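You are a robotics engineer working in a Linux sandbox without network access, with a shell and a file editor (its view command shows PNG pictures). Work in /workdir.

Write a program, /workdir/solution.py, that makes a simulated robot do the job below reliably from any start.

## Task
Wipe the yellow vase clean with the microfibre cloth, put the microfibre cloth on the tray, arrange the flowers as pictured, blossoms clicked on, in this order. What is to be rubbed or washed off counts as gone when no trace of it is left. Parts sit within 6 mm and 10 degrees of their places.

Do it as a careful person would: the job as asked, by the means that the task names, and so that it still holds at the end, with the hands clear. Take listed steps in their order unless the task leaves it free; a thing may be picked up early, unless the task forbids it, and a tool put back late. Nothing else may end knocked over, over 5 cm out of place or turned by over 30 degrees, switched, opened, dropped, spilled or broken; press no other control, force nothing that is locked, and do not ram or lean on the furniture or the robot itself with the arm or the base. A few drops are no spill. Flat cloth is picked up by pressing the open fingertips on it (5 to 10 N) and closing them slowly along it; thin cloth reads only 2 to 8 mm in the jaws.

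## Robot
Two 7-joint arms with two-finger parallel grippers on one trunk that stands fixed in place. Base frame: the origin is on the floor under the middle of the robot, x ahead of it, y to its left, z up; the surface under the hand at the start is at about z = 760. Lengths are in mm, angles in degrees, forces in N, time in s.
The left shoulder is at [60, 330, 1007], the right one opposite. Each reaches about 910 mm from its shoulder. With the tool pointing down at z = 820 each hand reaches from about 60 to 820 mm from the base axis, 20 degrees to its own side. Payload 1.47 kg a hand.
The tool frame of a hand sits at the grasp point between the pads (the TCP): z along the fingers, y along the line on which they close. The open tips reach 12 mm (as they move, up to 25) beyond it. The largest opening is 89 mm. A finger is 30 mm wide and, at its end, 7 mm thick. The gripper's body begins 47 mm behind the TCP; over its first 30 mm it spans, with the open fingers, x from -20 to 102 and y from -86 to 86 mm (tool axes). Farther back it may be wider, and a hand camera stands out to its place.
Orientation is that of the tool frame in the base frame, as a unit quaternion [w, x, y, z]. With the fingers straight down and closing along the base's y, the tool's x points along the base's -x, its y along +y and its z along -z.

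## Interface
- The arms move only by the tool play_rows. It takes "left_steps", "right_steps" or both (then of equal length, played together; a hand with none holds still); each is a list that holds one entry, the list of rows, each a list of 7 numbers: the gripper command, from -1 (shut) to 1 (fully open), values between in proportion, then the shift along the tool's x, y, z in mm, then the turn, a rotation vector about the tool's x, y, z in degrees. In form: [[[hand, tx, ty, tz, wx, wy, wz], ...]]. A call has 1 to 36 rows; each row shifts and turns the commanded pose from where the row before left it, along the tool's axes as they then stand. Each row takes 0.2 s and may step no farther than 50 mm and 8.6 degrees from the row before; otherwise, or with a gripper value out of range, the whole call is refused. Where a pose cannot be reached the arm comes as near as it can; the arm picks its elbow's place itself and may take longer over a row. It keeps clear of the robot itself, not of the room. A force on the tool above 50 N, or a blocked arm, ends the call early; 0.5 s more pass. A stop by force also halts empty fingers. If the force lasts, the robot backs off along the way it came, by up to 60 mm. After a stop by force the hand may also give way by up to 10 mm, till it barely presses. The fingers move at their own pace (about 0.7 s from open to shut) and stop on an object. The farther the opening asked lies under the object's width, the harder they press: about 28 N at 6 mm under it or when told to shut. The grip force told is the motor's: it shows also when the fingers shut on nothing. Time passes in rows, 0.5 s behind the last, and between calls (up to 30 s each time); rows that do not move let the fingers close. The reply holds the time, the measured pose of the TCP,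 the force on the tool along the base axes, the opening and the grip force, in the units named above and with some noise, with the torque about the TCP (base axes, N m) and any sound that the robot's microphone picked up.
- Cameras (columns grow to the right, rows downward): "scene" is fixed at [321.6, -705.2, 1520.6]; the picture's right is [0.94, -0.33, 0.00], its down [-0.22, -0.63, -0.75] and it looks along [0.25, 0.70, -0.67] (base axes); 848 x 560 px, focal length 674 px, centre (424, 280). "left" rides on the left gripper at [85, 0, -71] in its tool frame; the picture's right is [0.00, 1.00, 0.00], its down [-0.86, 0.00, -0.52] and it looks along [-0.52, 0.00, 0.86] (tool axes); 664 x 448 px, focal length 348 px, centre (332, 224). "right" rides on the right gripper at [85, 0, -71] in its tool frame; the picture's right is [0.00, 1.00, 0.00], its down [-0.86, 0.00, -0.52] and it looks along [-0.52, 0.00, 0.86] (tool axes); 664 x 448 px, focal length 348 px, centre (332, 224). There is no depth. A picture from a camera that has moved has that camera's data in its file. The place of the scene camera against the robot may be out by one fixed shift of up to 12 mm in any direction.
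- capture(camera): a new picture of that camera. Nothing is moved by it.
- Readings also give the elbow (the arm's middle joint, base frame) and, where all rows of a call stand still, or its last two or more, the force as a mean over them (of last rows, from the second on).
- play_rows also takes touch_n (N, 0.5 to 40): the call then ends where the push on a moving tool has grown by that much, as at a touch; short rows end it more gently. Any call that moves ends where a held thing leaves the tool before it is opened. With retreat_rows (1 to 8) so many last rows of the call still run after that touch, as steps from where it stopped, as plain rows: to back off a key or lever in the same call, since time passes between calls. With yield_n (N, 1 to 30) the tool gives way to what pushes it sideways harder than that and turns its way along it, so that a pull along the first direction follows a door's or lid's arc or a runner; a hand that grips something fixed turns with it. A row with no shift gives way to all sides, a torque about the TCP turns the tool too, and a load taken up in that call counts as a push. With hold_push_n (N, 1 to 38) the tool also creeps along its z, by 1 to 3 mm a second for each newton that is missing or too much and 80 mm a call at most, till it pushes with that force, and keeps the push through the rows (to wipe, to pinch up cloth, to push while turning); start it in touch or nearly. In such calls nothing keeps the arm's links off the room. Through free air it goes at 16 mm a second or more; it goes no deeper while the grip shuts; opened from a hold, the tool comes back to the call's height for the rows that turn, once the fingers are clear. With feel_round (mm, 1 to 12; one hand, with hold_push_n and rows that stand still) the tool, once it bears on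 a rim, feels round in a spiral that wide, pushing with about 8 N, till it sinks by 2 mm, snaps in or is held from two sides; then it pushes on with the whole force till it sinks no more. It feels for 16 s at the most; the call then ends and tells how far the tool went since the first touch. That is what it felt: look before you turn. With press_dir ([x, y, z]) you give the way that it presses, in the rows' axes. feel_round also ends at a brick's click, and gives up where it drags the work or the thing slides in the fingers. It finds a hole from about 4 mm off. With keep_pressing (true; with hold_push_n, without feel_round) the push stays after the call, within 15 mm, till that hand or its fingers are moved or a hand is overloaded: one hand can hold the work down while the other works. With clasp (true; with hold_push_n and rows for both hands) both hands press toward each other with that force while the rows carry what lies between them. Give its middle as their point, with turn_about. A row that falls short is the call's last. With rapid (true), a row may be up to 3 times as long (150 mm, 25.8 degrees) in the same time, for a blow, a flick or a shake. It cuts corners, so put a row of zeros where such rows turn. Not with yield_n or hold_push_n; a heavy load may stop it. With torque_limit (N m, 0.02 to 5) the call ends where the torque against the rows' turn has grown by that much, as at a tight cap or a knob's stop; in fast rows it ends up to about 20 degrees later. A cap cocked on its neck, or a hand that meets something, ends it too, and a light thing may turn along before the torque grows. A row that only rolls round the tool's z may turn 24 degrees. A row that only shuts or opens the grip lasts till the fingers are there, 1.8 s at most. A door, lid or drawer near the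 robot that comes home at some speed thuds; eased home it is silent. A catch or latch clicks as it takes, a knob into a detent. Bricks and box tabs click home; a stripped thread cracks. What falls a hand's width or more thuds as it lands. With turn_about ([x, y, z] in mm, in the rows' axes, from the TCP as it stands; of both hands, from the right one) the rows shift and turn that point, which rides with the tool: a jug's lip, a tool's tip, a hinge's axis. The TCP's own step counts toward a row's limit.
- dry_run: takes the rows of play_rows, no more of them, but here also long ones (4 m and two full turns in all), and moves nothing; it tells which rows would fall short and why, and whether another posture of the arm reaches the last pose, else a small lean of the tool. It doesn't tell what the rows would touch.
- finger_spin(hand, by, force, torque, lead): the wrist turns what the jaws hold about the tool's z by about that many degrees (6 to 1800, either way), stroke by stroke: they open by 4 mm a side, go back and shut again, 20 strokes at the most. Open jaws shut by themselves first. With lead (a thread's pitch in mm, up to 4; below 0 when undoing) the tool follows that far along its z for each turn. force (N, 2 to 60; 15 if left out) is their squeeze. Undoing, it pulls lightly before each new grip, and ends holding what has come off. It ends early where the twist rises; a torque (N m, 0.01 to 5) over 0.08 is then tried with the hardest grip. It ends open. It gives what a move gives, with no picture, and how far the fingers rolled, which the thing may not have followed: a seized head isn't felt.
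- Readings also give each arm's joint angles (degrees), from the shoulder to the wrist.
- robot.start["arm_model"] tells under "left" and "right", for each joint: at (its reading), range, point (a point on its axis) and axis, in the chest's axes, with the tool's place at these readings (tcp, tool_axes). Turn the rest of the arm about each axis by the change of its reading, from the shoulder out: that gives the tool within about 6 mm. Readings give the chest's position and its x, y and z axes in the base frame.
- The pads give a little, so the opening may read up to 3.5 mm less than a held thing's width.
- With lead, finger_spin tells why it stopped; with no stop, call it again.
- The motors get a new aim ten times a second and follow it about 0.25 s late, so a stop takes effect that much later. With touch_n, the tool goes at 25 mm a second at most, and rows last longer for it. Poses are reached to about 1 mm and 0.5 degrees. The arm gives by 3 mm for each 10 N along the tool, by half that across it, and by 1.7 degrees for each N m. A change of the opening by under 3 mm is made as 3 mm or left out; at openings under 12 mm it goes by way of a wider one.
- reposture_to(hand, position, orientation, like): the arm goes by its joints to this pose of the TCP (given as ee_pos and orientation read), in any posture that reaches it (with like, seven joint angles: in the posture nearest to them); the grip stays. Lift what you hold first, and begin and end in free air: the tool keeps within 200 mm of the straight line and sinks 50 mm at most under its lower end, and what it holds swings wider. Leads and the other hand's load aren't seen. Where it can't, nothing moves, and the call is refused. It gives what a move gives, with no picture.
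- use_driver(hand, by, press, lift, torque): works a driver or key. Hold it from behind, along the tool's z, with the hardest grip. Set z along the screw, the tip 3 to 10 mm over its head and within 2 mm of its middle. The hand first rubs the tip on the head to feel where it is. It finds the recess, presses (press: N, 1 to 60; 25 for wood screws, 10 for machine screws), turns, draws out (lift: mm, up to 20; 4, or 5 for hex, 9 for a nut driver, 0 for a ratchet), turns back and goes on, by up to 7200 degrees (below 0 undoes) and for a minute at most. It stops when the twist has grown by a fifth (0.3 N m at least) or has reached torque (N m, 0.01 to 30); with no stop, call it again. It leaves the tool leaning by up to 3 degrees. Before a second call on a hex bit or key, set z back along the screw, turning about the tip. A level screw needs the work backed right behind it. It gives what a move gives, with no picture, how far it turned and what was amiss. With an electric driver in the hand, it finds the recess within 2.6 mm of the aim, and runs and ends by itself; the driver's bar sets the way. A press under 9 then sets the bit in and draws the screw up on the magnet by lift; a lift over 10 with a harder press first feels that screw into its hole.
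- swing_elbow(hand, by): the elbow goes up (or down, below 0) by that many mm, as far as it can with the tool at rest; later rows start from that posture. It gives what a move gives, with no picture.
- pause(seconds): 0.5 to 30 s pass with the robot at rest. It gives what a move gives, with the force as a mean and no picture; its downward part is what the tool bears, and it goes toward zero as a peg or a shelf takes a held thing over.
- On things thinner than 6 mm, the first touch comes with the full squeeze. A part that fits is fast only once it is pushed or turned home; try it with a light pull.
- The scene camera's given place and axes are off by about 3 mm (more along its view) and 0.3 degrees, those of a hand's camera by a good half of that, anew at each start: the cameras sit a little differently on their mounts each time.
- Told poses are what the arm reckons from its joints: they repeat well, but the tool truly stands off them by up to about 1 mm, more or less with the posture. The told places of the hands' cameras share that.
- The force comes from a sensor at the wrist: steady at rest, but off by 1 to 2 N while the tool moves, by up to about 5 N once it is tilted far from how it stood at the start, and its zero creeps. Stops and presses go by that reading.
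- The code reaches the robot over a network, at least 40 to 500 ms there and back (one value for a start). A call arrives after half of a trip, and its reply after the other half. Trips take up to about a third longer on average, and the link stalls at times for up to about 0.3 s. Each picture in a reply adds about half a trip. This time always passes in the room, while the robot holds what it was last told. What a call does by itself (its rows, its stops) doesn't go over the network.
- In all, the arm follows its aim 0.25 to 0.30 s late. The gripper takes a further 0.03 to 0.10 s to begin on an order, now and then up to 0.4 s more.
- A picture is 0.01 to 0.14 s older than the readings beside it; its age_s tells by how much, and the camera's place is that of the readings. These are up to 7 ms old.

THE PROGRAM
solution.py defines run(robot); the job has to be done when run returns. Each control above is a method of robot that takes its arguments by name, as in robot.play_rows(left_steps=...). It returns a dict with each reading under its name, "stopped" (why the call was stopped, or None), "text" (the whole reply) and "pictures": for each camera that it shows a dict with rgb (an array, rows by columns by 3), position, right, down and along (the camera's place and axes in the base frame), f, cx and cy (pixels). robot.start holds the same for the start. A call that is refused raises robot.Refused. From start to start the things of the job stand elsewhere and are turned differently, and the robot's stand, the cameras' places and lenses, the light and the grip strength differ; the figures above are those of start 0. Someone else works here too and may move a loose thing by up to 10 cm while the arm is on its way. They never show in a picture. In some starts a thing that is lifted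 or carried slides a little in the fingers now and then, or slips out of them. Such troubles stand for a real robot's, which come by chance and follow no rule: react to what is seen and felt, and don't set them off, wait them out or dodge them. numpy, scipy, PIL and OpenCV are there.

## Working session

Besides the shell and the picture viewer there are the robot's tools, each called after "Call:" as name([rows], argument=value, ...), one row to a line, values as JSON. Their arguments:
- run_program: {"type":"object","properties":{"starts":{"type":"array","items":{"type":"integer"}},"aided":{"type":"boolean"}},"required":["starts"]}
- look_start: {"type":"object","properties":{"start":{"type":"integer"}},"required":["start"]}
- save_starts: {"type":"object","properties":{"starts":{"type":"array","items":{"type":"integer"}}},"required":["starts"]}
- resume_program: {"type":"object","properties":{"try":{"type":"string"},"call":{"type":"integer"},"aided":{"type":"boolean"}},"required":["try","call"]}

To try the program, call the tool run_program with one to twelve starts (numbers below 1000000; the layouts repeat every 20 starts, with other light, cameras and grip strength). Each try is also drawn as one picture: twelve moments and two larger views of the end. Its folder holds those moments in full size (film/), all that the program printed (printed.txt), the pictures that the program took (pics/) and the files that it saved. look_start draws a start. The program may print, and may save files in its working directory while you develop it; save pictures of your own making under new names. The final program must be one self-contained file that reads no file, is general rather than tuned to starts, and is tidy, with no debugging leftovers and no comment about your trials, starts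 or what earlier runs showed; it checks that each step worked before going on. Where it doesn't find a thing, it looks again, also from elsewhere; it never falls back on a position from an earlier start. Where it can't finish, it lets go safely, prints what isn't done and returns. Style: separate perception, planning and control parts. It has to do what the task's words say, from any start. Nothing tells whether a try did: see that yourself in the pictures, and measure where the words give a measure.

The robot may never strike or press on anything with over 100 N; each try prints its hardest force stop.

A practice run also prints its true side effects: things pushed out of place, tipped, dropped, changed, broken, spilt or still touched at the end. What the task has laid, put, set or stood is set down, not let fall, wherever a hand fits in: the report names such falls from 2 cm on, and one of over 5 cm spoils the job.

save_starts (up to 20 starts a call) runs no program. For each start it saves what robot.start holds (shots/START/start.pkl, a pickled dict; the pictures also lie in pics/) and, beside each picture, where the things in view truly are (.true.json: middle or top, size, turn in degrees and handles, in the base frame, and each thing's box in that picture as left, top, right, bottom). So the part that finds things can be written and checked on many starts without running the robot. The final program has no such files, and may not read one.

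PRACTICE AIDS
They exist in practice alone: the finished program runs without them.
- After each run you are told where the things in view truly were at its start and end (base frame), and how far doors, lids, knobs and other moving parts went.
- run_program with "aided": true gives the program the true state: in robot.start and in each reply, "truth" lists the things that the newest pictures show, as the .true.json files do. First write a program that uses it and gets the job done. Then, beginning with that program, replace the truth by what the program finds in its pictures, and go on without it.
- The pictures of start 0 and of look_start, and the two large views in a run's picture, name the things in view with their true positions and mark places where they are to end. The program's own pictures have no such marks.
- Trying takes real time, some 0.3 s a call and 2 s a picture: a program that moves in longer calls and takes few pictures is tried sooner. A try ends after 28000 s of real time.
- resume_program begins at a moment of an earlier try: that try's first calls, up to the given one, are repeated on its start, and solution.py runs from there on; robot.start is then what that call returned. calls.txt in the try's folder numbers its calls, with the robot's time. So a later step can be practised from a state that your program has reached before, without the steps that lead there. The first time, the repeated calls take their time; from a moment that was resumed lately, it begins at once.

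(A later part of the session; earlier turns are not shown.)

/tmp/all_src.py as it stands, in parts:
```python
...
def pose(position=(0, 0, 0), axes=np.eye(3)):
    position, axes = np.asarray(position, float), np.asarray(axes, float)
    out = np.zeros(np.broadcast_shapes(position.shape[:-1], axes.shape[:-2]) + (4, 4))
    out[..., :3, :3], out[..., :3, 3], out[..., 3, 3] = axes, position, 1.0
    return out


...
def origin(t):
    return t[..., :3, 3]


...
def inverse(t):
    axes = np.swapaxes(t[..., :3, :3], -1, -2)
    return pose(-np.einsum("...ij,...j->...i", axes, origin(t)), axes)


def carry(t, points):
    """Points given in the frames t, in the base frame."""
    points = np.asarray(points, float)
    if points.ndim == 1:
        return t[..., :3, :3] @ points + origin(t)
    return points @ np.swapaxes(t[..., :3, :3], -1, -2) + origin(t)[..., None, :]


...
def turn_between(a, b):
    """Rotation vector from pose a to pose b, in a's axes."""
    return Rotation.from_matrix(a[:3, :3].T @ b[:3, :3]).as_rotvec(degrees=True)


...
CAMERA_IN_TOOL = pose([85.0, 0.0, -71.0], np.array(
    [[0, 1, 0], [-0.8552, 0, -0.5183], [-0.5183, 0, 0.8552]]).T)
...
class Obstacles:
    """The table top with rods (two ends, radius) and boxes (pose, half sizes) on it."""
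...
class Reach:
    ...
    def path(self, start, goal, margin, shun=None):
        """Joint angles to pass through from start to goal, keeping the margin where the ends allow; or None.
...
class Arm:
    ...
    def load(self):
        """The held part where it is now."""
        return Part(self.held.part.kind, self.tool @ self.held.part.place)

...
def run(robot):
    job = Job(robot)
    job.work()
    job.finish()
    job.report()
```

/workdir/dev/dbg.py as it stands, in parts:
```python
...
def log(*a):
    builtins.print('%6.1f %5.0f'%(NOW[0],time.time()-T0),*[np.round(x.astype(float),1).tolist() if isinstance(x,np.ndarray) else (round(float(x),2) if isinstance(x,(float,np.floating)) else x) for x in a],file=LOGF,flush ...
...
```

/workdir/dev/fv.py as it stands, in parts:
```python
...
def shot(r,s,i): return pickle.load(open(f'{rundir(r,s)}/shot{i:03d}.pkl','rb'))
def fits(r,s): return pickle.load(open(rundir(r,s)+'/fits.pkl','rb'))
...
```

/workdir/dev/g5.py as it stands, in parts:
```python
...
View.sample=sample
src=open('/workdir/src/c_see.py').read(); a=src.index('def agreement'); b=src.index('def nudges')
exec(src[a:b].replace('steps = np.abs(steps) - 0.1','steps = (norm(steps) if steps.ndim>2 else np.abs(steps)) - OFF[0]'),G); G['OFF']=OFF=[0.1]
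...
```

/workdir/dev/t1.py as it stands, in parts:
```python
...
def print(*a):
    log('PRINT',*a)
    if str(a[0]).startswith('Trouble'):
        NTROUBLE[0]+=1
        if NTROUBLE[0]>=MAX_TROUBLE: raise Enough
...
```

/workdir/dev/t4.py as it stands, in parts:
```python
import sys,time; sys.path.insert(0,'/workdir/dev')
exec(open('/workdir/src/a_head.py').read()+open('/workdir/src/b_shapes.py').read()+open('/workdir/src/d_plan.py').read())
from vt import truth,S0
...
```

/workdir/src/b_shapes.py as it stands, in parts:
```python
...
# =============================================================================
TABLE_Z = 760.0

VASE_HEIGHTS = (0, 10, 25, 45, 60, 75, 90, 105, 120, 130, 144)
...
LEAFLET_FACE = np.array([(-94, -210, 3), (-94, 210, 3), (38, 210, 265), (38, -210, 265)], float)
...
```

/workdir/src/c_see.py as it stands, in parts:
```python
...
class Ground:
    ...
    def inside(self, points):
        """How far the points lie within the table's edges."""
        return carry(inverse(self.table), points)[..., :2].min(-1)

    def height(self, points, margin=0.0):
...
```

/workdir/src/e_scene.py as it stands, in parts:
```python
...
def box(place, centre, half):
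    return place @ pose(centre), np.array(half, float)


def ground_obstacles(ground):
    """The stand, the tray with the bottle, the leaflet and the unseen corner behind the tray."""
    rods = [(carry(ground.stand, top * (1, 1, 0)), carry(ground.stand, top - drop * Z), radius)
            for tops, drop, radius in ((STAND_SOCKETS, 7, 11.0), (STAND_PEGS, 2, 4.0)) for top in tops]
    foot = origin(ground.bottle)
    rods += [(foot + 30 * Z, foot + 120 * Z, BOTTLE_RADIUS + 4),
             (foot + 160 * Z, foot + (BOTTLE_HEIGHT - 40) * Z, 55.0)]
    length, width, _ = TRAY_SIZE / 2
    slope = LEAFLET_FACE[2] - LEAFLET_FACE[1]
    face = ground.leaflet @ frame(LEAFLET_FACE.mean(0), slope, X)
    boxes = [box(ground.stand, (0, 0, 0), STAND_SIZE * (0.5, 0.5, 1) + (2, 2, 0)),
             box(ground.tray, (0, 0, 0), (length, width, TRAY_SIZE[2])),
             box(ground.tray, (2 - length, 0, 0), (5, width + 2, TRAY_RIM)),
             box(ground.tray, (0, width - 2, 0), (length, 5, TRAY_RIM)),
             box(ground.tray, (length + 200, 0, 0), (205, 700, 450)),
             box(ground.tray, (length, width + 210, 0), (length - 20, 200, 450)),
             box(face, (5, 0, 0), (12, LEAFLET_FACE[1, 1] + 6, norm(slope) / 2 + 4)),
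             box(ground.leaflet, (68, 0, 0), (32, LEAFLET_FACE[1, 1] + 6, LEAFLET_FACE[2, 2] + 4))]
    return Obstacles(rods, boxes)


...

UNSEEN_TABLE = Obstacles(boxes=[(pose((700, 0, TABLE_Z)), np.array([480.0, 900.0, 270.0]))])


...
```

View /workdir/v/m.png

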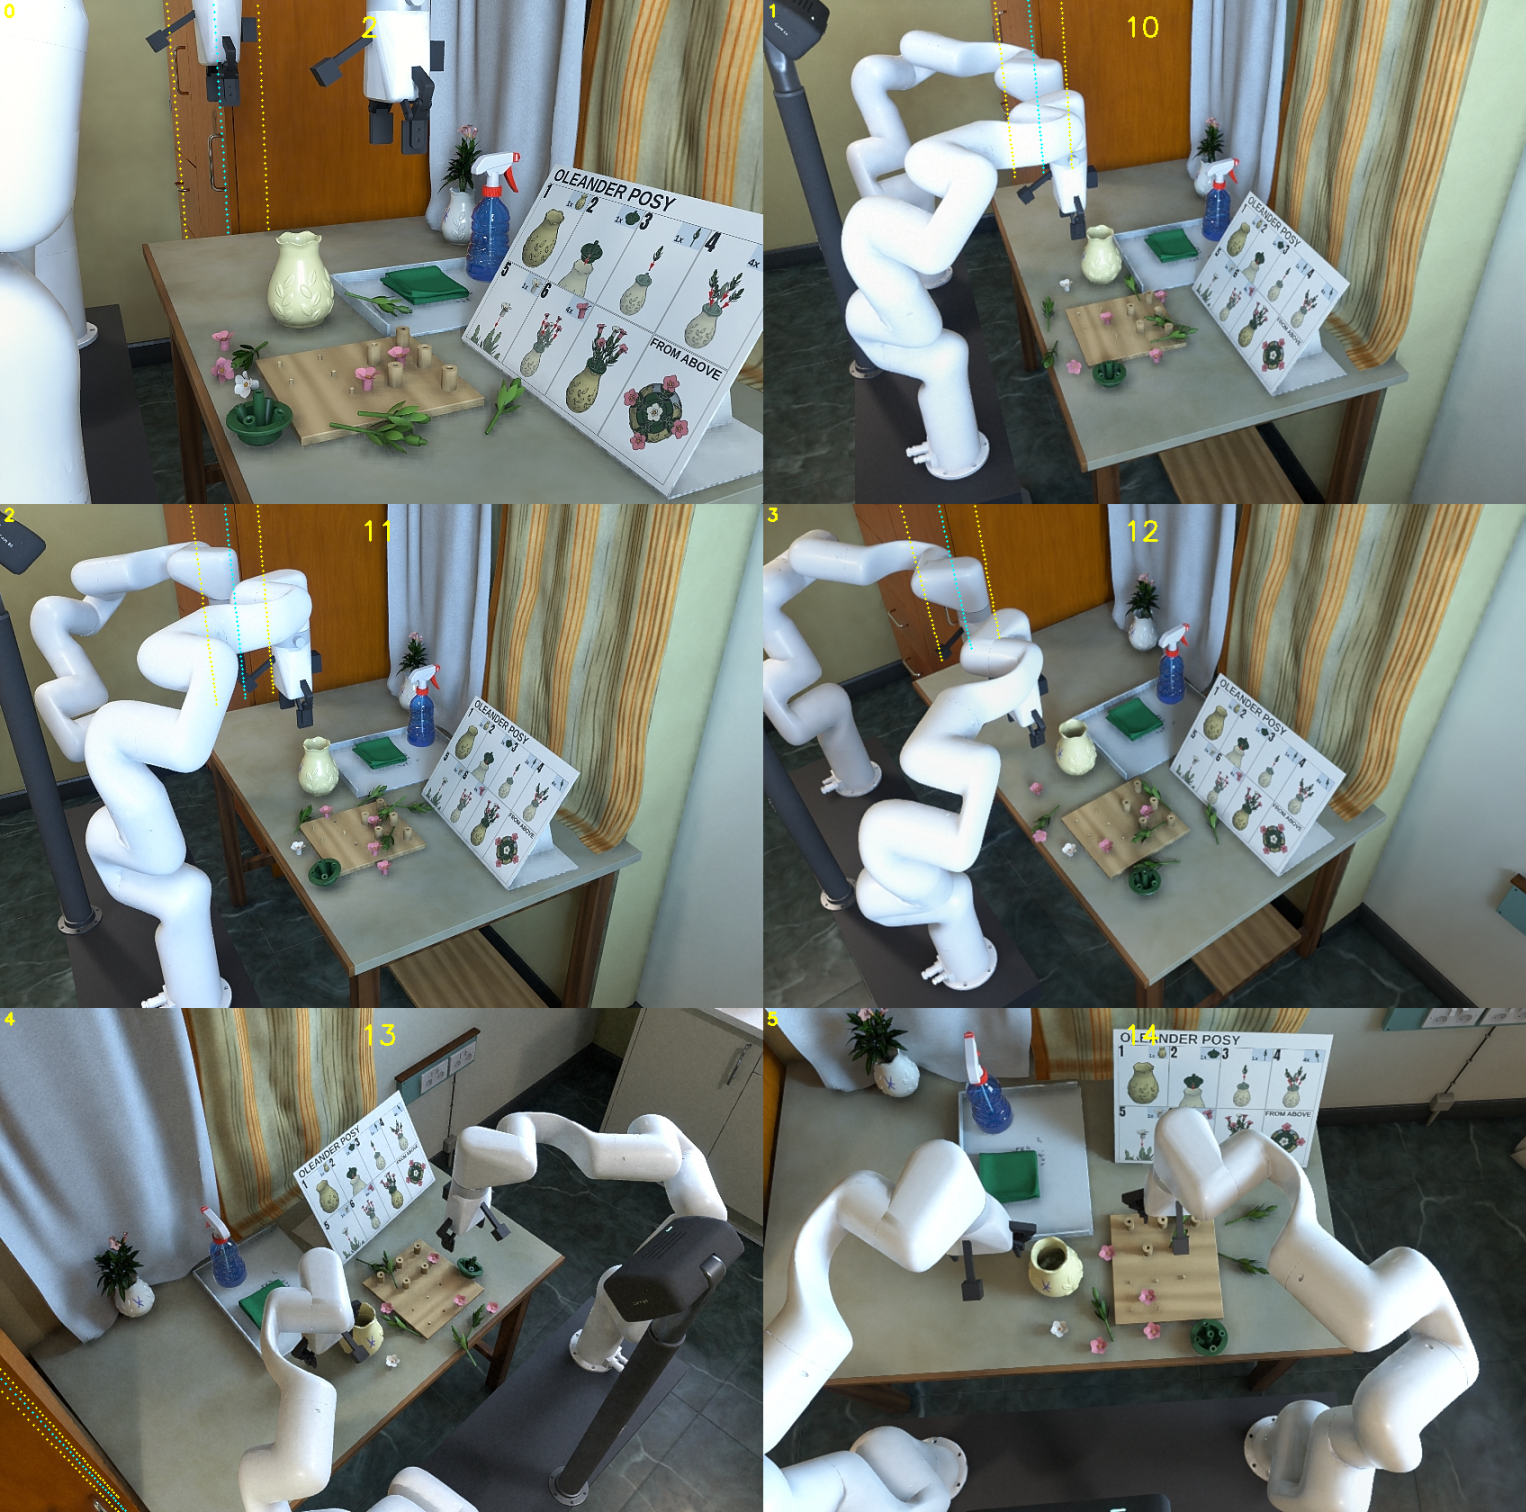

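```bash
cd /workdir; python - <<'EOF'
def sub(path, old, new):
    s=open(path).read(); assert s.count(old)==1,(path,old[:60],s.count(old)); open(path,'w').write(s.replace(old,new))
C='src/c_see.py'; B='src/b_shapes.py'; E='src/e_scene.py'
sub(B,'TABLE_Z = 760.0\n','TABLE_Z, TABLE_WIDTH = 760.0, 1210.0\n')
sub(C,'''        return carry(inverse(self.table), points)[..., :2].min(-1)
''','''        on_table = carry(inverse(self.table), points)
        return np.minimum(on_table[..., :2].min(-1), TABLE_WIDTH - on_table[..., 1])
''')
sub(E,'''"""The stand, the tray with the bottle, the leaflet and the unseen corner behind the tray."""''','''"""The stand, the tray with the bottle, the unseen corner behind it, the leaflet and the cabinet at the left."""''')
sub(E,'''(32, LEAFLET_FACE[1, 1] + 6, LEAFLET_FACE[2, 2] + 4))]
''','''(32, LEAFLET_FACE[1, 1] + 6, LEAFLET_FACE[2, 2] + 4)),
             box(ground.table, (560, TABLE_WIDTH + 400, 0), (400, 400, 1500))]
''')
sub(E,'''UNSEEN_TABLE = Obstacles(boxes=[(pose((700, 0, TABLE_Z)), np.array([480.0, 900.0, 270.0]))])
''','''# Till the table is seen, the arms keep high over it and away from its left end.
UNSEEN_TABLE = Obstacles(boxes=[box(pose(), (700, 0, TABLE_Z), (480, 900, 270)),
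                                box(pose(), (730, 1000, TABLE_Z), (400, 400, 1500))])
''')
EOF
grep -v "#" runs/021_start161/log.txt | tail -32 | cut -c1-190; echo; grep -v "#" runs/021_start134/log.txt | tail -52 | cut -c1-170
```

```text
 901.7  1715   pick -> l petals50 c0.7 [429, 103, 796] t20 a20
 907.7  1725   touch -> False 0.51 snap
 909.2  1728   seize -> left petals 31.6
 917.5  1748 CLICK 3 l  c0.5 [582, 102, 1024] t26 
 927.5  1778   fit50 find_held Hpink 5@171 0.61 d [0.8, 0.9, -0.8] [1.0, 1.1, -0.9] err [-2.   0.8  1.4] tilt 21/21
 927.5  1779   fit51 find_planted BUD_LOOK 5@171 0.66 d [-0.1, 0.5, 2.3] [4.2, -7.0, -1.2] err [-3.   0.7  2.4] tilt 25/23
 933.8  1793   touch -> True 6.54 
 935.3  1799   press -> 15 [586.6, 95.3, 1019.8] snap
 948.9  1829   fit52 find_crowned Ppink 4@175 0.67 d [2.5, -4.4, -1.9] [3.1, -5.4, -2.4] err [-1.3  0.4  3. ] tilt 23/23
 948.9  1829 PICK pink 2
 948.9  1830   pick -> l sides50 c9.3 [552, 38, 791] t20 a80
 964.2  1862   relocate -> fit53 pink 0.39 [560.  32. 772.] err [ 0.7 -1.4  1. ] tilt 68/68
 964.2  1864   pick -> l sides50 c9.3 [550, 37, 791] t20 a77
 971.6  1878   touch -> False 0.29 snap
 973.1  1882   seize -> left sides 24.1
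 974.7  1887 SET_DOWN left
 974.7  1889   fit54 find_held Hpink 1@180 0.31 d [-2.0, 4.3, -5.7] [2.7, 7.6, -0.2] err [ 0.9  1.2 -1.7] tilt 87/87
 974.7  1889 PRINT Trouble: there is no room to set the pink blossom down.
 974.7  1889 SET_DOWN left
 974.7  1893   fit55 find_held Hpink 1@181 0.36 d [2.8, -0.0, -4.2] [3.4, 0.2, -4.4] err [ 1.3 -3.1  1.3] tilt 87/87
 974.7  1893 PRINT Trouble: there is no room to set the pink blossom down.
 974.7  1893 SET_DOWN left
 974.7  1897   fit56 find_held Hpink 1@182 0.37 d [0.9, 0.0, -1.3] [1.0, 0.0, -1.2] err [ 1.4 -4.4  2.1] tilt 87/87
 974.7  1897 PRINT Trouble: there is no room to set the pink blossom down.
 974.7  1897 SET_DOWN left
 974.7  1902   fit57 find_held Hpink 1@183 0.37 d [1.0, 0.0, -1.9] [0.8, -0.1, -1.1] err [ 1.6 -5.8  3.2] tilt 89/87
 974.7  1902 PRINT Trouble: there is no room to set the pink blossom down.
 974.7  1902 SET_DOWN left
 974.7  1906   fit58 find_held Hpink 1@184 0.37 d [0.0, -0.0, -0.0] [0.1, -0.0, -0.2] err [ 1.6 -5.8  3.2] tilt 89/87
 974.7  1906 PRINT Trouble: there is no room to set the pink blossom down.
 974.7  1906 ENOUGH
 974.7  1906 END

 631.0  1242   fit46 find_crowned Ppink 4@139 0.68 d [0.4, 2.0, -3.8] [0.3, 2.6, -4.0] err [ 2.2  0.2 -0.8] tilt 21/23
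 631.0  1242 PICK pink 4
 631.0  1244   pick -> l petals50 c0.6 [278, 4, 795] t11 a10
 642.7  1262   relocate -> fit47 pink 0.66 [274.   5. 772.] err [-1.5  2.6  1.2] tilt 2/0
 642.7  1263   pick -> l petals50 c0.4 [277, 4, 795] t12 a10
 647.8  1272   touch -> False 0.91 snap
 649.1  1275   seize -> left petals 31.5
 654.7  1286 CLICK 4 l  c0.4 [481, 39, 1021] t22 
 662.0  1308   fit48 find_held Hpink 5@148 0.49 d [1.6, -0.2, 0.3] [1.0, 0.4, 0.4] err [-2.7 -0.1  2.2] tilt 24/25
 662.0  1309   fit49 find_planted BUD_LOOK 5@148 0.68 d [-0.5, 1.1, 0.2] [2.9, -6.5, -3.0] err [-2.2  0.4 -2.5] tilt 24/23
 666.6  1317   touch -> True 15.73 
 669.9  1325   touch -> True 15.22 
 673.4  1334   touch -> True 15.33 
 676.9  1345   touch -> True 14.81 
 680.5  1356   touch -> True 14.59 
 684.1  1368   touch -> True 13.08 
 687.6  1378   touch -> True 14.81 
 691.0  1389   touch -> True 14.63 
 694.6  1403   touch -> True 14.81 
 698.3  1417   touch -> True 14.68 
 702.1  1430   touch -> True 14.68 
 703.0  1433 PRINT Trouble: the pink blossom does not find its seat.
 705.5  1439 CLICK 4 l  c0.1 [480, 33, 1021] t19 
 712.7  1468   fit50 find_held Hpink 5@153 0.50 d [-0.8, -0.5, 1.2] [-1.1, -0.1, 1.2] err [-4.1 -0.7 -0.3] tilt 26/25
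 712.7  1468 SEEK 4
 712.7  1468   flank -> l  c2.4 [514, 68, 1077] t36 
 722.5  1502   fit51 find_planted TOP_LOOK 4@157 0.62 d [-0.5, 1.5, -1.5] [-0.3, -5.9, -3.7] err [-0.9 -1.1 -3.7] tilt 23/23
 727.4  1515   touch -> True 15.43 
 731.5  1525   touch -> True 8.84 
 732.9  1529   press -> 15 [477.3, 36.0, 1022.8] 
 734.2  1533   press -> 18 [477.5, 35.4, 1021.9] snap
 743.7  1554   fit52 find_crowned Ppink 4@161 0.51 d [0.8, -3.8, -3.1] [1.0, -4.7, -3.4] err [-3.9 -2.2 -1.2] tilt 22/23
 743.7  1554 PICK pink 3
 743.7  1555   pick -> r sides50 c5.8 [476, -21, 795] t20 a19
 759.5  1584   relocate -> fit53 pink 0.66 [473. -21. 774.] err [ 2.  -1.3  2.9] tilt 2/0
 759.5  1585   pick -> r sides50 c5.3 [478, -22, 797] t20 a19
 765.3  1596   touch -> False 0.73 
 766.6  1598   seize -> right sides 31.1
 768.0  1601 SET_DOWN right
 768.0  1603   fit54 find_held Hpink 1@166 0.64 d [-1.7, -4.0, -3.5] [-1.7, -0.7, -2.4] err [ 2.1 -1.4  2.7] tilt 9/10
 768.0  1604 PRINT Trouble: there is no room to set the pink blossom down.
 768.0  1604 SET_DOWN right
 768.0  1607   fit55 find_held Hpink 1@167 0.63 d [0.0, 0.0, 0.2] [0.0, 0.1, 0.3] err [ 3.  -1.5  2.5] tilt 9/10
 768.0  1607 PRINT Trouble: there is no room to set the pink blossom down.
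 768.0  1607 SET_DOWN right
 768.0  1610   fit56 find_held Hpink 1@168 0.62 d [0.0, -0.0, 0.0] [0.0, -0.0, 0.0] err [ 2.  -1.5  2.5] tilt 9/10
 768.0  1610 PRINT Trouble: there is no room to set the pink blossom down.
 768.0  1610 SET_DOWN right
 768.0  1613   fit57 find_held Hpink 1@169 0.64 d [0.1, 0.0, -0.1] [0.1, -0.0, -0.1] err [ 2.1 -1.5  2.5] tilt 9/10
 768.0  1613 PRINT Trouble: there is no room to set the pink blossom down.
 768.0  1613 ENOUGH
 768.0  1613 END
```

```bash
cd /workdir/dev; python fv.py 021 134 48,49l,50l,51l,48r 50 3; grep -n "#" ../runs/021_start134/log.txt | awk -F'#' '{split($2,a," "); if (a[1]>=536 && a[1]<=548) print}' | cut -c1-170
```

```text
692: 688.5  1381    #536 play l [483.9, 27.5, 1030.5] F [-0.2, -1.7, 0.9] w 31.5 q [33, 30, 0, 65, 5, 107, 96]   
693: 689.5  1384    #537 play l [486.2, 30.8, 1031.9] F [-0.3, -1.8, 0.9] w 31.5 q [32, 30, 0, 64, 5, 107, 96]   
694: 691.0  1389    #538 play l [485.2, 31.8, 1028.0] F [0.2, -2.1, 1.6] w 31.5 q [32, 29, 0, 66, 5, 106, 96] {'touch_n': 2.0}  stopped in row 4 (left hand): the force on
696: 692.0  1393    #539 play l [485.9, 30.1, 1032.1] F [-0.2, -1.6, 0.9] w 31.5 q [33, 30, 0, 64, 5, 107, 96]   
697: 692.9  1396    #540 play l [481.8, 28.9, 1032.8] F [-0.1, -1.7, 0.7] w 31.5 q [33, 29, 0, 65, 5, 107, 96]   
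698: 694.6  1403    #541 play l [480.1, 30.2, 1029.2] F [0.0, -2.0, 1.5] w 31.5 q [33, 28, 0, 67, 5, 106, 96] {'touch_n': 2.0}  stopped in row 5 (left hand): the force on
700: 695.5  1407    #542 play l [481.1, 28.9, 1032.5] F [-0.2, -1.7, 0.7] w 31.5 q [33, 29, 0, 66, 5, 106, 96]   
701: 696.5  1411    #543 play l [485.6, 32.9, 1032.6] F [-0.3, -1.8, 0.7] w 31.5 q [32, 29, 0, 65, 5, 107, 96]   
702: 698.3  1417    #544 play l [484.1, 34.0, 1029.1] F [0.1, -2.1, 1.7] w 31.5 q [32, 29, 0, 66, 5, 106, 96] {'touch_n': 2.0}  stopped in row 5 (left hand): the force on
704: 699.2  1421    #545 play l [485.0, 32.7, 1032.2] F [-0.1, -1.7, 0.6] w 31.5 q [32, 29, 0, 65, 5, 107, 96]   
705: 700.4  1424    #546 play l [482.3, 27.1, 1031.8] F [-0.1, -2.0, 0.9] w 31.5 q [33, 29, 0, 65, 6, 107, 96]   
706: 702.1  1430    #547 play l [481.0, 28.9, 1028.3] F [0.1, -2.0, 1.6] w 31.5 q [33, 29, 0, 67, 5, 106, 96] {'touch_n': 2.0}  stopped in row 5 (left hand): the force on
708: 703.0  1433    #548 play l [482.2, 27.3, 1031.3] F [-0.1, -1.9, 0.5] w 31.5 q [33, 29, 0, 65, 6, 107, 96]   
```

View /workdir/v/m.png

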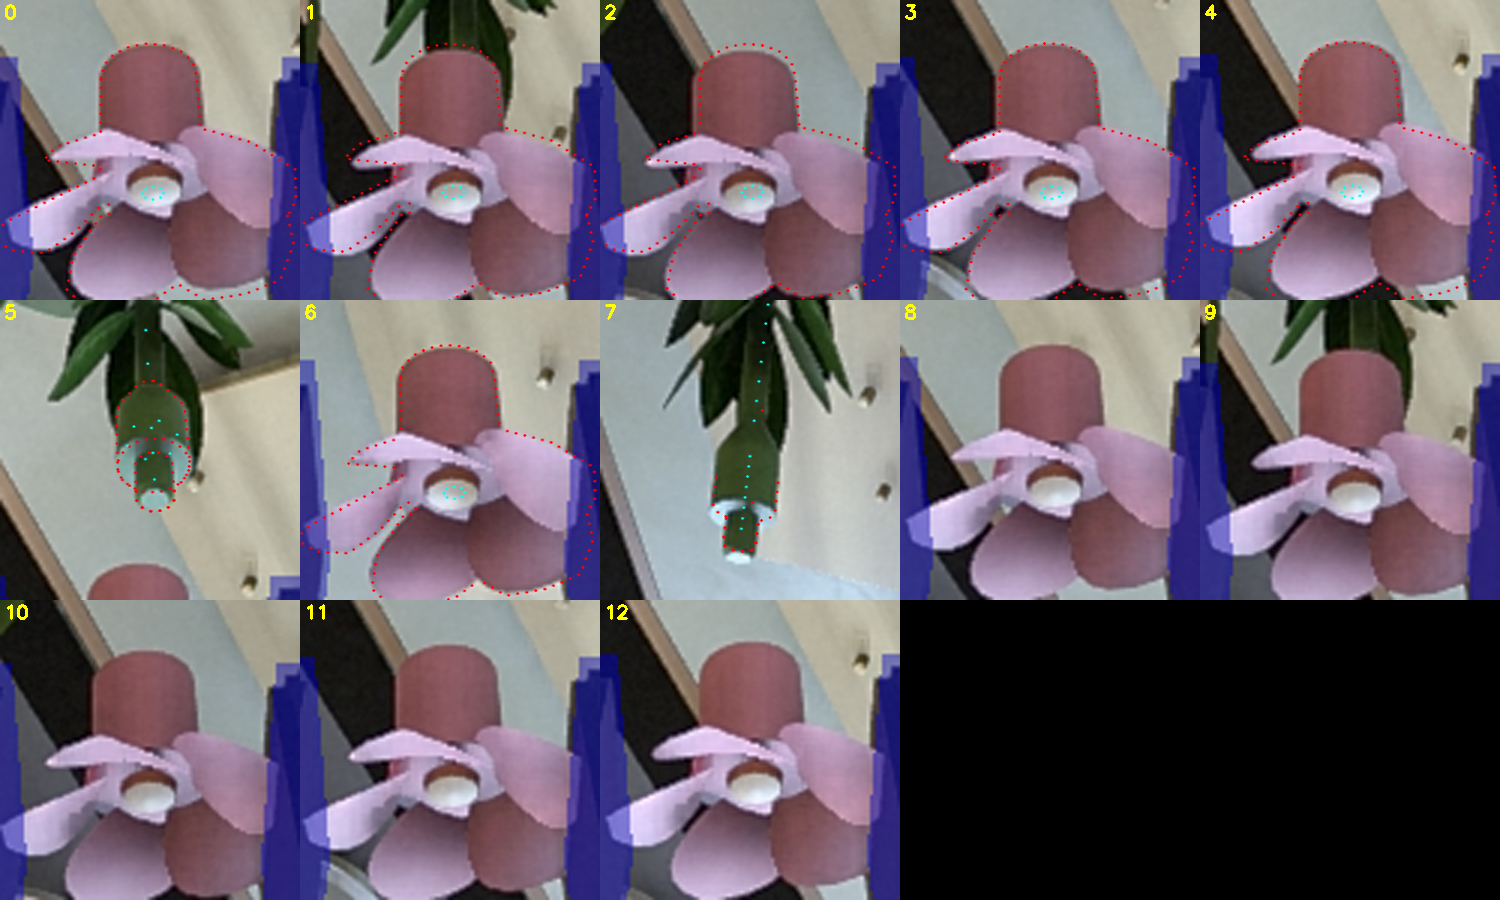

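```bash
cd /workdir/dev; cat > st.py <<'EOF'
import sys,glob,re
for d in sorted(glob.glob(f'/workdir/runs/{sys.argv[1]}_start*')):
    out=[];cur=None
    for l in open(d+'/log.txt'):
        if '#' in l: continue
        w=l.split()
        if len(w)<3: continue
        if w[2] in('PLANT','CLICK'): cur=[w[2][0]+w[3]+w[4]]; out.append(cur)
        elif w[2] in('PICK','SET_DOWN','SURVEY','NUDGE','HAND_OVER','CHECK'): cur=None
        elif cur is not None and w[2]=='touch': cur.append(('%.0f'%(float(w[5])-(12.5 if cur[0][0]=='P' else 6.75))) if w[4]=='True' else 'x')
        elif cur is not None and w[2]=='press': cur.append('p'+('!' if 'snap' in l else ''))
    print(d[-8:],' | '.join(' '.join(c) for c in out))
EOF
python st.py 021
cat > /tmp/q.py <<'EOF'
import sys; sys.path.insert(0,'/workdir/dev')
from fv import *
np.set_printoptions(suppress=True,precision=2)
f=fits('021','134')[48]
for i,b in f['shots']:
    p=shot('021','134',i); cam=pose(p['position'],np.array([p['right'],p['down'],p['along']]).T)
    m=inverse(b)@cam; print(i,origin(m),turn_between(CAMERA_IN_TOOL,m),p.keys() if i==148 else '',p.get('age_s'))
EOF
python /tmp/q.py; python - <<'EOF'
import pickle
s=pickle.load(open('/workdir/shots/14/start.pkl','rb')); print([k for k in s]); print({k:v for k,v in s['pictures']['left'].items() if k!='rgb'}, s['left_ee_pos'], s['left_orientation'])
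EOF
grep -n "capture" ../runs/021_start134/calls.txt | head -3
```

```text
start134 P0l 1 | P1l 2 | P2r 2 | P4l 1 | P3l 29 29 29 29 29 22 | P3l 28 29 24 4 | C0l 1 p! | C1l 9 2 p p! | C2l 2 p! | C4l 9 8 9 8 8 6 8 8 8 8 8 | C4l 9 2 p p!
start136 P0l 1 | P4l -0 | P1r 1 | P3l 1 | P2l 2 | C0l 3 p! | C4l 0 p! | C1l 7 2 p! | C3l 3 p! | C2l 9 2 p!
start138 P0l 0 | P4l 1 | P1l 2 | P3r -1 | P2l 3 | C0l 8 2 p! | C4l 0 p! | C1l 0 p! | C3r 2 p p! | C2r 2 p!
start161 P0l -3 | P4l 27 1 | P1l -2 | P3l -3 | P2r -1 | C0l 2 p! | C4l 0 p! | C1l 1 p! | C3l -0 p!
start162 P0l 0 | P4l -0 | P1r 1 | P3l 1 | P2r -2 | C0l 8 6 8 8 2 p! | C4l 2 p p! | C1l 2 p! | C3l 0 p! | C2r 1 p!
start163 P0l 3
start169 P0l -2 | P4l -2 | P1l 1 | P3l -3 | P2r -4 | C0r | C0r | C0r 2 p! | C4l 2 p! | C1l 1 p! | C3l 1 p! | C2r 2 p!
start172 P0l -1 | P1l -0 | P2l -1 | P4r -2 | P3l -0 | C0l 1 p! | C1l 0 p! | C2r 2 p! | C4r 2 p p! | C3l 0 p p!
144 [ 83.93  -0.32 -70.21] [ 0.1   0.01 -0.08]  0.051
145 [ 83.65  -0.55 -71.2 ] [ 0.13  0.12 -0.03]  0.056
146 [ 83.68  -1.16 -71.18] [0.12 0.13 0.03]  0.041
147 [ 83.96  -0.63 -70.44] [0.13 0.07 0.01]  0.026
148 [ 83.96  -0.17 -69.92] [ 0.07 -0.    0.  ] dict_keys(['position', 'right', 'down', 'along', 'f', 'cx', 'cy', 'age_s', 'rgb', 'truth', 'cam', 'read']) 0.038
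['stopped', 'text', 'time_s', 'left_ee_pos', 'left_orientation', 'left_wrist_force', 'left_moment', 'left_grip_width', 'left_gripper_force', 'left_joint angles', 'left_elbow', 'right_ee_pos', 'right_orientation', 'right_wrist_force', 'right_moment', 'right_grip_width', 'right_gripper_force', 'right_joint angles', 'right_elbow', 'chest position', 'chest axes', 'pictures', 'arm_model']
{'position': array([ 274.9,  151.5, 1207.4]), 'right': array([ 0.0012,  1.    , -0.0011]), 'down': array([ 8.555e-01, -5.000e-04,  5.178e-01]), 'along': array([ 0.5178, -0.0016, -0.8555]), 'f': 347.9, 'cx': 332.0, 'cy': 224.0, 'age_s': 0.04} [360.9, 152.0, 1136.6] [0.0, 0.0, 1.0, 0.0]
3:3 8.0 s capture
5:5 10.2 s capture
7:7 12.1 s capture
```

```bash
cd /workdir; grep -v "#" runs/021_start134/log.txt | awk '$1>385 && $1<480' | cut -c1-170; echo;  awk '$1>405 && $1<460' runs/021_start136/log.txt | grep -v shot | cut -c1-200
```

```text
 385.7   750   flank -> l  c2.5 [465, 280, 995] t43 
 394.8   774   fit26 find_shown TOP_LOOK 4@86 0.69 d [2.3, 2.6, -0.9] [1.2, 4.7, -3.2] err [-0.4 -1.3 -0.5] tilt 61/60
 394.8   775   fit27 find_shown TOP_LOOK 4@86 0.69 d [2.4, 2.4, -0.7] [1.2, 4.8, -3.3] err [-0.4 -1.3 -0.4] tilt 62/60
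 405.3   795   touch -> False 0.61 
 406.6   797   seize -> left bud 11.5
 419.3   821 PLANT 3 l  c0.3 [388, 43, 1006] t20 
 427.2   839   fit28 find_held STEM_LOOK 5@91 0.57 d [-3.5, -0.8, 0.8] [2.5, -0.7, 0.9] err [ 1.2 -1.  -1.7] tilt 23/22
 427.2   839   fit29 near Pholder 5@91 0.43 d [4.4, -0.3, -0.2] [4.4, -0.3, -0.2] err [ 2.4  0.7 -1.2] tilt 0/0
 427.2   840   fit30 near Pholder 5@91 0.50 d [-1.2, 0.6, -0.6] [-1.2, 0.6, -0.6] err [ 2.8  0.8 -1.6] tilt 0/0
 431.2   847   touch -> True 41.55 
 434.8   854   touch -> True 41.05 
 438.2   861   touch -> True 41.38 
 441.6   867   touch -> True 41.51 
 445.1   873   touch -> True 41.31 
 448.9   881   touch -> True 34.05 
 449.9   883 PRINT Trouble: the sprig does not find its seat.
 452.3   886 PLANT 3 l  c0.1 [390, 45, 1008] t17 
 460.5   905   fit31 find_held STEM_LOOK 5@96 0.59 d [0.4, 1.9, 0.3] [0.5, 0.1, 0.3] err [ 0.4 -0.5 -2. ] tilt 20/19
 460.5   905   fit32 near Pholder 5@96 0.44 d [6.3, -0.6, -0.2] [6.3, -0.6, -0.2] err [ 3.3  0.4 -1.2] tilt 0/0
 460.5   906   fit33 near Pholder 5@96 0.51 d [-1.4, 0.9, -0.5] [-1.4, 0.9, -0.5] err [ 3.2  0.6 -1.5] tilt 0/0
 464.4   913   touch -> True 40.48 
 467.8   921   touch -> True 41.47 
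 471.5   929   touch -> True 36.03 
 476.6   942   touch -> True 16.73 

 407.1   789    #285 play l [487.5, 82.2, 1041.0] F [0.2, 0.3, -0.4] w 30.1 q [30, 22, 2, 74, -5, 104, -88]   
 407.1   792   fit30 find_planted BUD_LOOK 4@94 0.67 d [-0.6, 0.4, -0.3] [3.1, -1.6, -1.8] err [ 3.2 -0.3 -3.6] tilt 22/23
 407.1   792 PICK sprig 2
 407.1   792   pick -> r stem22 c3.9 [440, -34, 799] t0 a78
 410.5   795    #287 repo l [428.7, 452.3, 1130.1] F [0.5, 0.3, 0.0] w 30.1 q [-17, -7, 0, 97, -2, 101, -44]   
 412.5   797    #288 repo l [169.4, 580.0, 1149.2] F [0.1, 0.1, 0.2] w 30.1 q [-65, -37, -1, 119, 0, 98, 1]   
 413.5   799    #289 play r [169.9, -580.0, 1150.0] F [-0.1, 0.0, -0.1] w 22.0 q [-65, -36, -1, 119, 0, 98, 1]   
 416.2   803    #290 repo r [457.3, -429.8, 1026.5] F [0.3, -0.1, -0.2] w 22.0 q [-14, -13, 0, 121, 0, 72, 19]   
 418.9   805    #291 repo r [440.6, -34.2, 858.9] F [0.1, -0.1, 0.0] w 22.0 q [37, 11, 1, 123, 0, 47, 38]   
 420.1   807    #292 play r [474.9, -79.4, 859.0] F [0.1, 0.2, -0.2] w 22.0 q [32, 11, -1, 122, 0, 47, 31]   
 422.6   811    #294 play r [475.3, -7.3, 859.8] F [0.1, -0.2, -0.1] w 22.0 q [36, 18, 2, 112, 0, 50, 38]   
 424.7   814    #296 play r [440.1, -33.5, 858.7] F [0.3, 0.0, -0.3] w 22.0 q [36, 10, 2, 123, 0, 46, 38]   
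 424.7   815   relocate -> fit31 sprig 0.65 [479. -36. 786.] err [ 2.6 -1.5  1.1] tilt 79/79
 424.7   816   pick -> r stem22 c2.9 [446, -36, 798] t0 a79
 427.0   818    #298 repo r [446.9, -36.1, 857.8] F [0.1, 0.3, 0.1] w 22.0 q [36, 11, 2, 122, 0, 47, 38]   
 428.5   822    #300 play r [445.7, -37.0, 824.7] F [0.3, -0.1, 0.4] w 22.0 q [36, 15, 2, 123, 0, 43, 38]   stopped in row 1 (right hand): the force on the tool passed its limit at 50 N (the reading
 428.5   822 PRINT Trouble: the right hand was stopped: stopped in row 1 (right hand): the force on the tool passed its limit at 50 N (the readings are from after the stop); the commanded pose is now 
 429.7   824    #301 play r [446.0, -36.0, 857.4] F [0.0, 0.1, -0.3] w 22.0 q [36, 11, 2, 123, -1, 46, 38]   
 429.7   824 PICK sprig 2
 429.7   824   pick -> r stem22 c5.4 [446, -36, 798] t0 a79
 431.1   826    #302 play r [446.0, -36.7, 857.7] F [0.1, -0.1, -0.2] w 22.0 q [36, 11, 2, 123, -1, 46, 38]   
 432.1   827    #303 repo r [446.4, -35.7, 858.7] F [0.2, 0.0, -0.2] w 22.0 q [36, 11, 2, 123, -1, 46, 38]   
 433.2   828    #304 play r [474.0, -81.0, 858.0] F [0.1, 0.3, -0.3] w 22.0 q [32, 10, 0, 123, 0, 46, 31]   
 435.9   833    #306 play r [473.9, 8.1, 857.7] F [0.4, -0.2, 0.0] w 22.0 q [37, 19, 3, 111, -1, 50, 40]   
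 437.5   836    #308 play r [445.7, -36.8, 857.7] F [0.3, 0.2, -0.2] w 22.0 q [35, 11, 2, 123, -1, 46, 38]   
 437.5   837   relocate -> fit32 sprig 0.66 [478. -37. 786.] err [ 2.4 -1.6  1. ] tilt 78/79
 437.5   838   pick -> r stem22 c5.7 [446, -36, 799] t0 a78
 439.7   839    #310 repo r [446.0, -36.6, 859.9] F [0.2, 0.1, -0.1] w 22.0 q [35, 11, 2, 123, -1, 47, 38]   
 441.0   842    #312 play r [446.1, -36.3, 824.2] F [-1.0, -0.2, 1.9] w 22.0 q [35, 15, 2, 124, -1, 41, 38]   
 442.1   844    #313 play r [446.3, -37.3, 823.5] F [0.0, -0.2, -0.1] w 22.0 q [35, 15, 2, 124, -1, 41, 38] {'touch_n': 4}  stopped in row 2 (right hand): the force on the tool changed by as much as w
 442.1   844   touch -> True 24.15 
 442.1   844 PRINT Trouble: the right fingers meet something on their way.
 443.2   845    #314 play r [445.7, -36.4, 859.5] F [0.0, 0.0, -0.1] w 22.0 q [34, 11, 3, 123, 0, 47, 38]   
 443.2   845 PICK sprig 2
 443.2   846   pick -> r stem22 c8.2 [446, -36, 799] t0 a78
 444.7   847    #315 play r [445.8, -36.4, 859.6] F [-0.2, -0.1, 0.1] w 22.0 q [34, 11, 3, 122, 0, 47, 38]   
 445.7   849    #316 repo r [445.8, -36.4, 859.6] F [-0.1, -0.1, 0.0] w 22.0 q [34, 11, 3, 122, 0, 47, 38]   
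 446.9   850    #317 play r [472.9, -82.0, 859.7] F [0.1, 0.2, 0.0] w 22.0 q [30, 10, 0, 123, 0, 47, 31]   
 448.8   853    #319 play r [474.4, 7.9, 859.3] F [0.1, 0.1, -0.3] w 22.0 q [39, 19, 0, 110, 0, 50, 39]   
 451.1   857    #321 play r [445.9, -35.8, 859.3] F [0.1, -0.1, -0.5] w 22.0 q [37, 11, 0, 122, 0, 47, 37]   
 451.1   859   relocate -> fit33 sprig 0.65 [481. -36. 787.] err [ 2.6 -1.4  1.5] tilt 79/79
 451.1   859   pick -> r stem22 c7.3 [440, -36, 798] t0 a79
 453.3   861    #323 repo r [440.9, -35.8, 858.4] F [0.3, -0.2, -0.3] w 22.0 q [37, 10, 0, 123, 0, 46, 38]   
 454.6   864    #325 play r [441.1, -35.8, 822.8] F [0.4, 0.1, -0.1] w 22.0 q [37, 14, 0, 125, 0, 41, 38]   
 456.4   866    #326 play r [440.4, -35.9, 798.6] F [0.0, -0.2, 0.0] w 22.0 q [37, 17, 0, 126, 0, 37, 38] {'touch_n': 4}  
 456.4   866   touch -> False 0.29 
 457.6   868    #327 play r [440.3, -35.9, 798.6] F [0.0, 0.0, 0.3] w 4.7 q [38, 17, 0, 126, 0, 37, 38]   
 457.6   868   seize -> right stem 4.7
 459.0   871    #328 play r [440.6, -35.9, 858.5] F [0.1, 0.1, -0.8] w 4.7 q [37, 10, 0, 123, 0, 47, 38]   
 459.0   871 HAND_OVER r  c0.9 [331, 248, 841] t44 
```

```bash
cd /workdir; grep -v "#" runs/021_start169/log.txt | awk '($1>270 && $1<345) || ($1>505 && $1<775)' | cut -c1-150
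```

```text
 272.1   552   flank -> l  c2.7 [528, 206, 1024] t21 
 282.8   575   fit17 find_shown TOP_LOOK 4@61 0.18 d [0.7, 3.4, 3.1] [0.8, 4.9, 0.3] err [ 0.3  1.1 -0.5] tilt 62/64
 282.8   576   fit18 find_shown TOP_LOOK 4@61 0.27 d [6.1, 8.5, 28.2] [7.0, 2.7, -91.7] err [  6.1   2.3 -37.7] tilt 126/64
 282.8   576 SET_DOWN right
 295.8   602   touch -> True 9.99 
 298.9   610 PRINT Trouble: the bud is not made out in the hand.
 298.9   610 PICK sprig 1
 298.9   610   pick -> l bud30 c1.6 [399, 359, 795] t66 a20
 315.2   637   relocate -> fit19 sprig 0.52 [371. 303. 773.] err [1.4 1.8 1. ] tilt 80/81
 315.2   637   pick -> l bud30 c1.6 [413, 354, 792] t61 a20
 319.9   645   touch -> False 0.65 
 321.1   647   seize -> left bud 11.7
 326.5   657 PLANT 1 l  c0.3 [344, 199, 1010] t13 
 334.5   678   fit20 find_held STEM_LOOK 5@69 0.63 d [-0.1, 1.0, 0.4] [0.8, -2.1, 0.1] err [ 1.3 -0.6  1.8] tilt 19/20
 334.5   678   fit21 near Pholder 5@69 0.66 d [1.3, -0.4, 0.5] [1.3, -0.4, 0.5] err [2.6 0.4 1.1] tilt 0/0
 339.3   688   touch -> True 13.63 
 528.1  1034   fit35 near Pholder 8@115 0.30 d [2.3, 0.3, 0.7] [2.3, 0.3, 0.7] err [1.2 0.9 0.7] tilt 0/0
 528.1  1035   fit36 near Pholder 8@115 0.25 d [0.5, -0.7, 0.4] [0.5, -0.7, 0.4] err [1.  0.6 0.4] tilt 0/0
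 528.1  1049   survey -> wh 0.37 wh 0.31 pi 0.63 pi 0.61 pi 0.58 pi 0.64
 528.1  1049 PICK white 0
 528.1  1049   pick -> r petals50 c3.3 [169, -417, 793] t39 a40
 552.1  1089 PRINT Trouble: the white blossom is not where it was seen.
 552.1  1089 SURVEY
 586.8  1137   fit37 near Pholder 8@126 0.30 d [2.0, 0.8, 1.0] [2.0, 0.8, 1.0] err [0.9 1.4 1. ] tilt 0/0
 586.8  1138   fit38 near Pholder 8@126 0.29 d [-0.7, 0.4, 1.0] [-0.7, 0.4, 1.0] err [0.7 1.4 1. ] tilt 0/0
 586.8  1151   survey -> wh 0.43 wh 0.28 pi 0.53 pi 0.60 pi 0.56 pi 0.63
 586.8  1151 PICK white 0
 586.8  1151   pick -> l petals50 c2.5 [174, 437, 795] t31 a30
 612.0  1193 PRINT Trouble: the white blossom is not where it was seen.
 612.0  1193 PICK white 0
 612.0  1193   pick -> r sides50 c5.6 [367, -274, 791] t20 a50
 628.1  1218   relocate -> fit39 white 0.77 [ 354. -265.  772.] err [-1.6 -1.6  2.8] tilt 70/69
 628.1  1219   pick -> r sides50 c5.3 [366, -274, 791] t20 a51
 633.2  1226   touch -> False 0.47 
 634.2  1228   seize -> right sides 32.7
 635.5  1231 SET_DOWN right
 635.5  1232   fit40 find_held Hwhite 1@134 0.42 d [1.5, -1.0, 3.4] [0.8, -0.5, 2.7] err [-1.6 -1.3 -0.9] tilt 67/69
 642.5  1245   touch -> True 4.93 
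 644.8  1249 PICK white 0
 644.8  1250   pick -> r petals50 c0.6 [402, -302, 794] t10 a10
 655.4  1266   relocate -> fit41 white 0.78 [ 401. -300.  772.] err [-1.1  0.2  1.1] tilt 1/0
 655.4  1267   pick -> r petals50 c0.3 [403, -301, 795] t10 a10
 660.5  1275   touch -> False 0.74 
 661.7  1277   seize -> right petals 31.5
 667.0  1291 CLICK 0 r  c0.3 [380, 162, 1054] t9 
 675.1  1320   fit42 find_held Hwhite 5@143 0.28 d [1.8, -1.3, 0.0] [1.6, -1.1, 0.1] err [ 1.2  0.  -0.4] tilt 2/4
 675.1  1320 SET_DOWN right
 675.1  1324   fit43 find_held Hwhite 1@144 0.31 d [1.9, -1.1, -0.1] [1.0, -0.6, 0.0] err [ 0.8 -0.2 -0.3] tilt 4/4
 684.7  1347   touch -> True 6.49 
 687.8  1353 PRINT Trouble: the white blossom is not made out in the hand.
 687.8  1353 PICK white 0
 687.8  1354   pick -> r petals50 c0.3 [403, -301, 796] t10 a10
 695.5  1374   relocate -> fit44 white 0.73 [ 400. -298.  772.] err [0.2 0.6 1.1] tilt 1/0
 695.5  1374   pick -> r petals50 c0.3 [402, -299, 795] t10 a10
 700.2  1384   touch -> False 0.17 
 701.7  1387   seize -> right petals 31.2
 707.2  1401 CLICK 0 r  c0.3 [380, 163, 1054] t9 
 713.9  1429   fit45 find_held Hwhite 5@153 0.29 d [2.2, -1.4, -0.3] [1.9, -1.6, -0.2] err [ 1.9 -0.6  1.3] tilt 2/2
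 713.9  1429 SET_DOWN right
 713.9  1434   fit46 find_held Hwhite 1@154 0.31 d [1.8, -1.3, 0.0] [1.4, -1.2, 0.1] err [ 1.3 -0.7  1.1] tilt 3/2
 722.2  1455   touch -> True 5.79 
 724.3  1460 PRINT Trouble: the white blossom is not made out in the hand.
 724.3  1460 PICK white 0
 724.3  1460   pick -> r petals50 c0.3 [402, -300, 795] t10 a10
 731.3  1473   relocate -> fit47 white 0.74 [ 398. -299.  772.] err [-0.9  0.5  1.1] tilt 1/0
 731.3  1473   pick -> r petals50 c0.3 [400, -299, 795] t10 a10
 736.8  1480   touch -> False 0.31 
 738.0  1482   seize -> right petals 31.5
 743.5  1492 CLICK 0 r  c0.3 [381, 163, 1054] t9 
 753.0  1517   fit48 find_held Hwhite 5@163 0.38 d [1.7, -1.4, 0.2] [1.4, -1.4, 0.2] err [ 0.8 -0.8  0.1] tilt 3/3
 753.0  1518   fit49 find_planted BUD_LOOK 5@163 0.62 d [-0.4, 1.0, -1.2] [2.6, -6.1, -1.5] err [ 1.1 -0.2 -1.4] tilt 4/3
 758.2  1529   touch -> True 8.29 
 759.5  1534   press -> 15 [386.5, 156.4, 1052.4] snap
 769.0  1558   fit50 find_crowned Pwhite 4@167 0.67 d [2.2, -5.6, -2.9] [2.7, -6.9, -2.9] err [-0.6  0.3 -0.9] tilt 4/3
 769.0  1558 PICK pink 4
 769.0  1558   pick -> l petals50 c0.6 [267, 21, 795] t10 a10
```

```bash
cd /workdir/dev; python - <<'EOF'
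import subprocess,cv2,numpy as np
subprocess.run('python fv.py 021 169 17 75 2.5',shell=True); a=cv2.imread('/workdir/v/m.png')
subprocess.run('python fv.py 021 169 42,45l,48l,42lr 62 3',shell=True); b=cv2.imread('/workdir/v/m.png')
w=max(a.shape[1],b.shape[1]); p=lambda x:cv2.copyMakeBorder(x,0,0,0,w-x.shape[1],0)
cv2.imwrite('/workdir/v/m.png',np.vstack([p(a),p(b)]))
EOF
```

```text
(no output)
```

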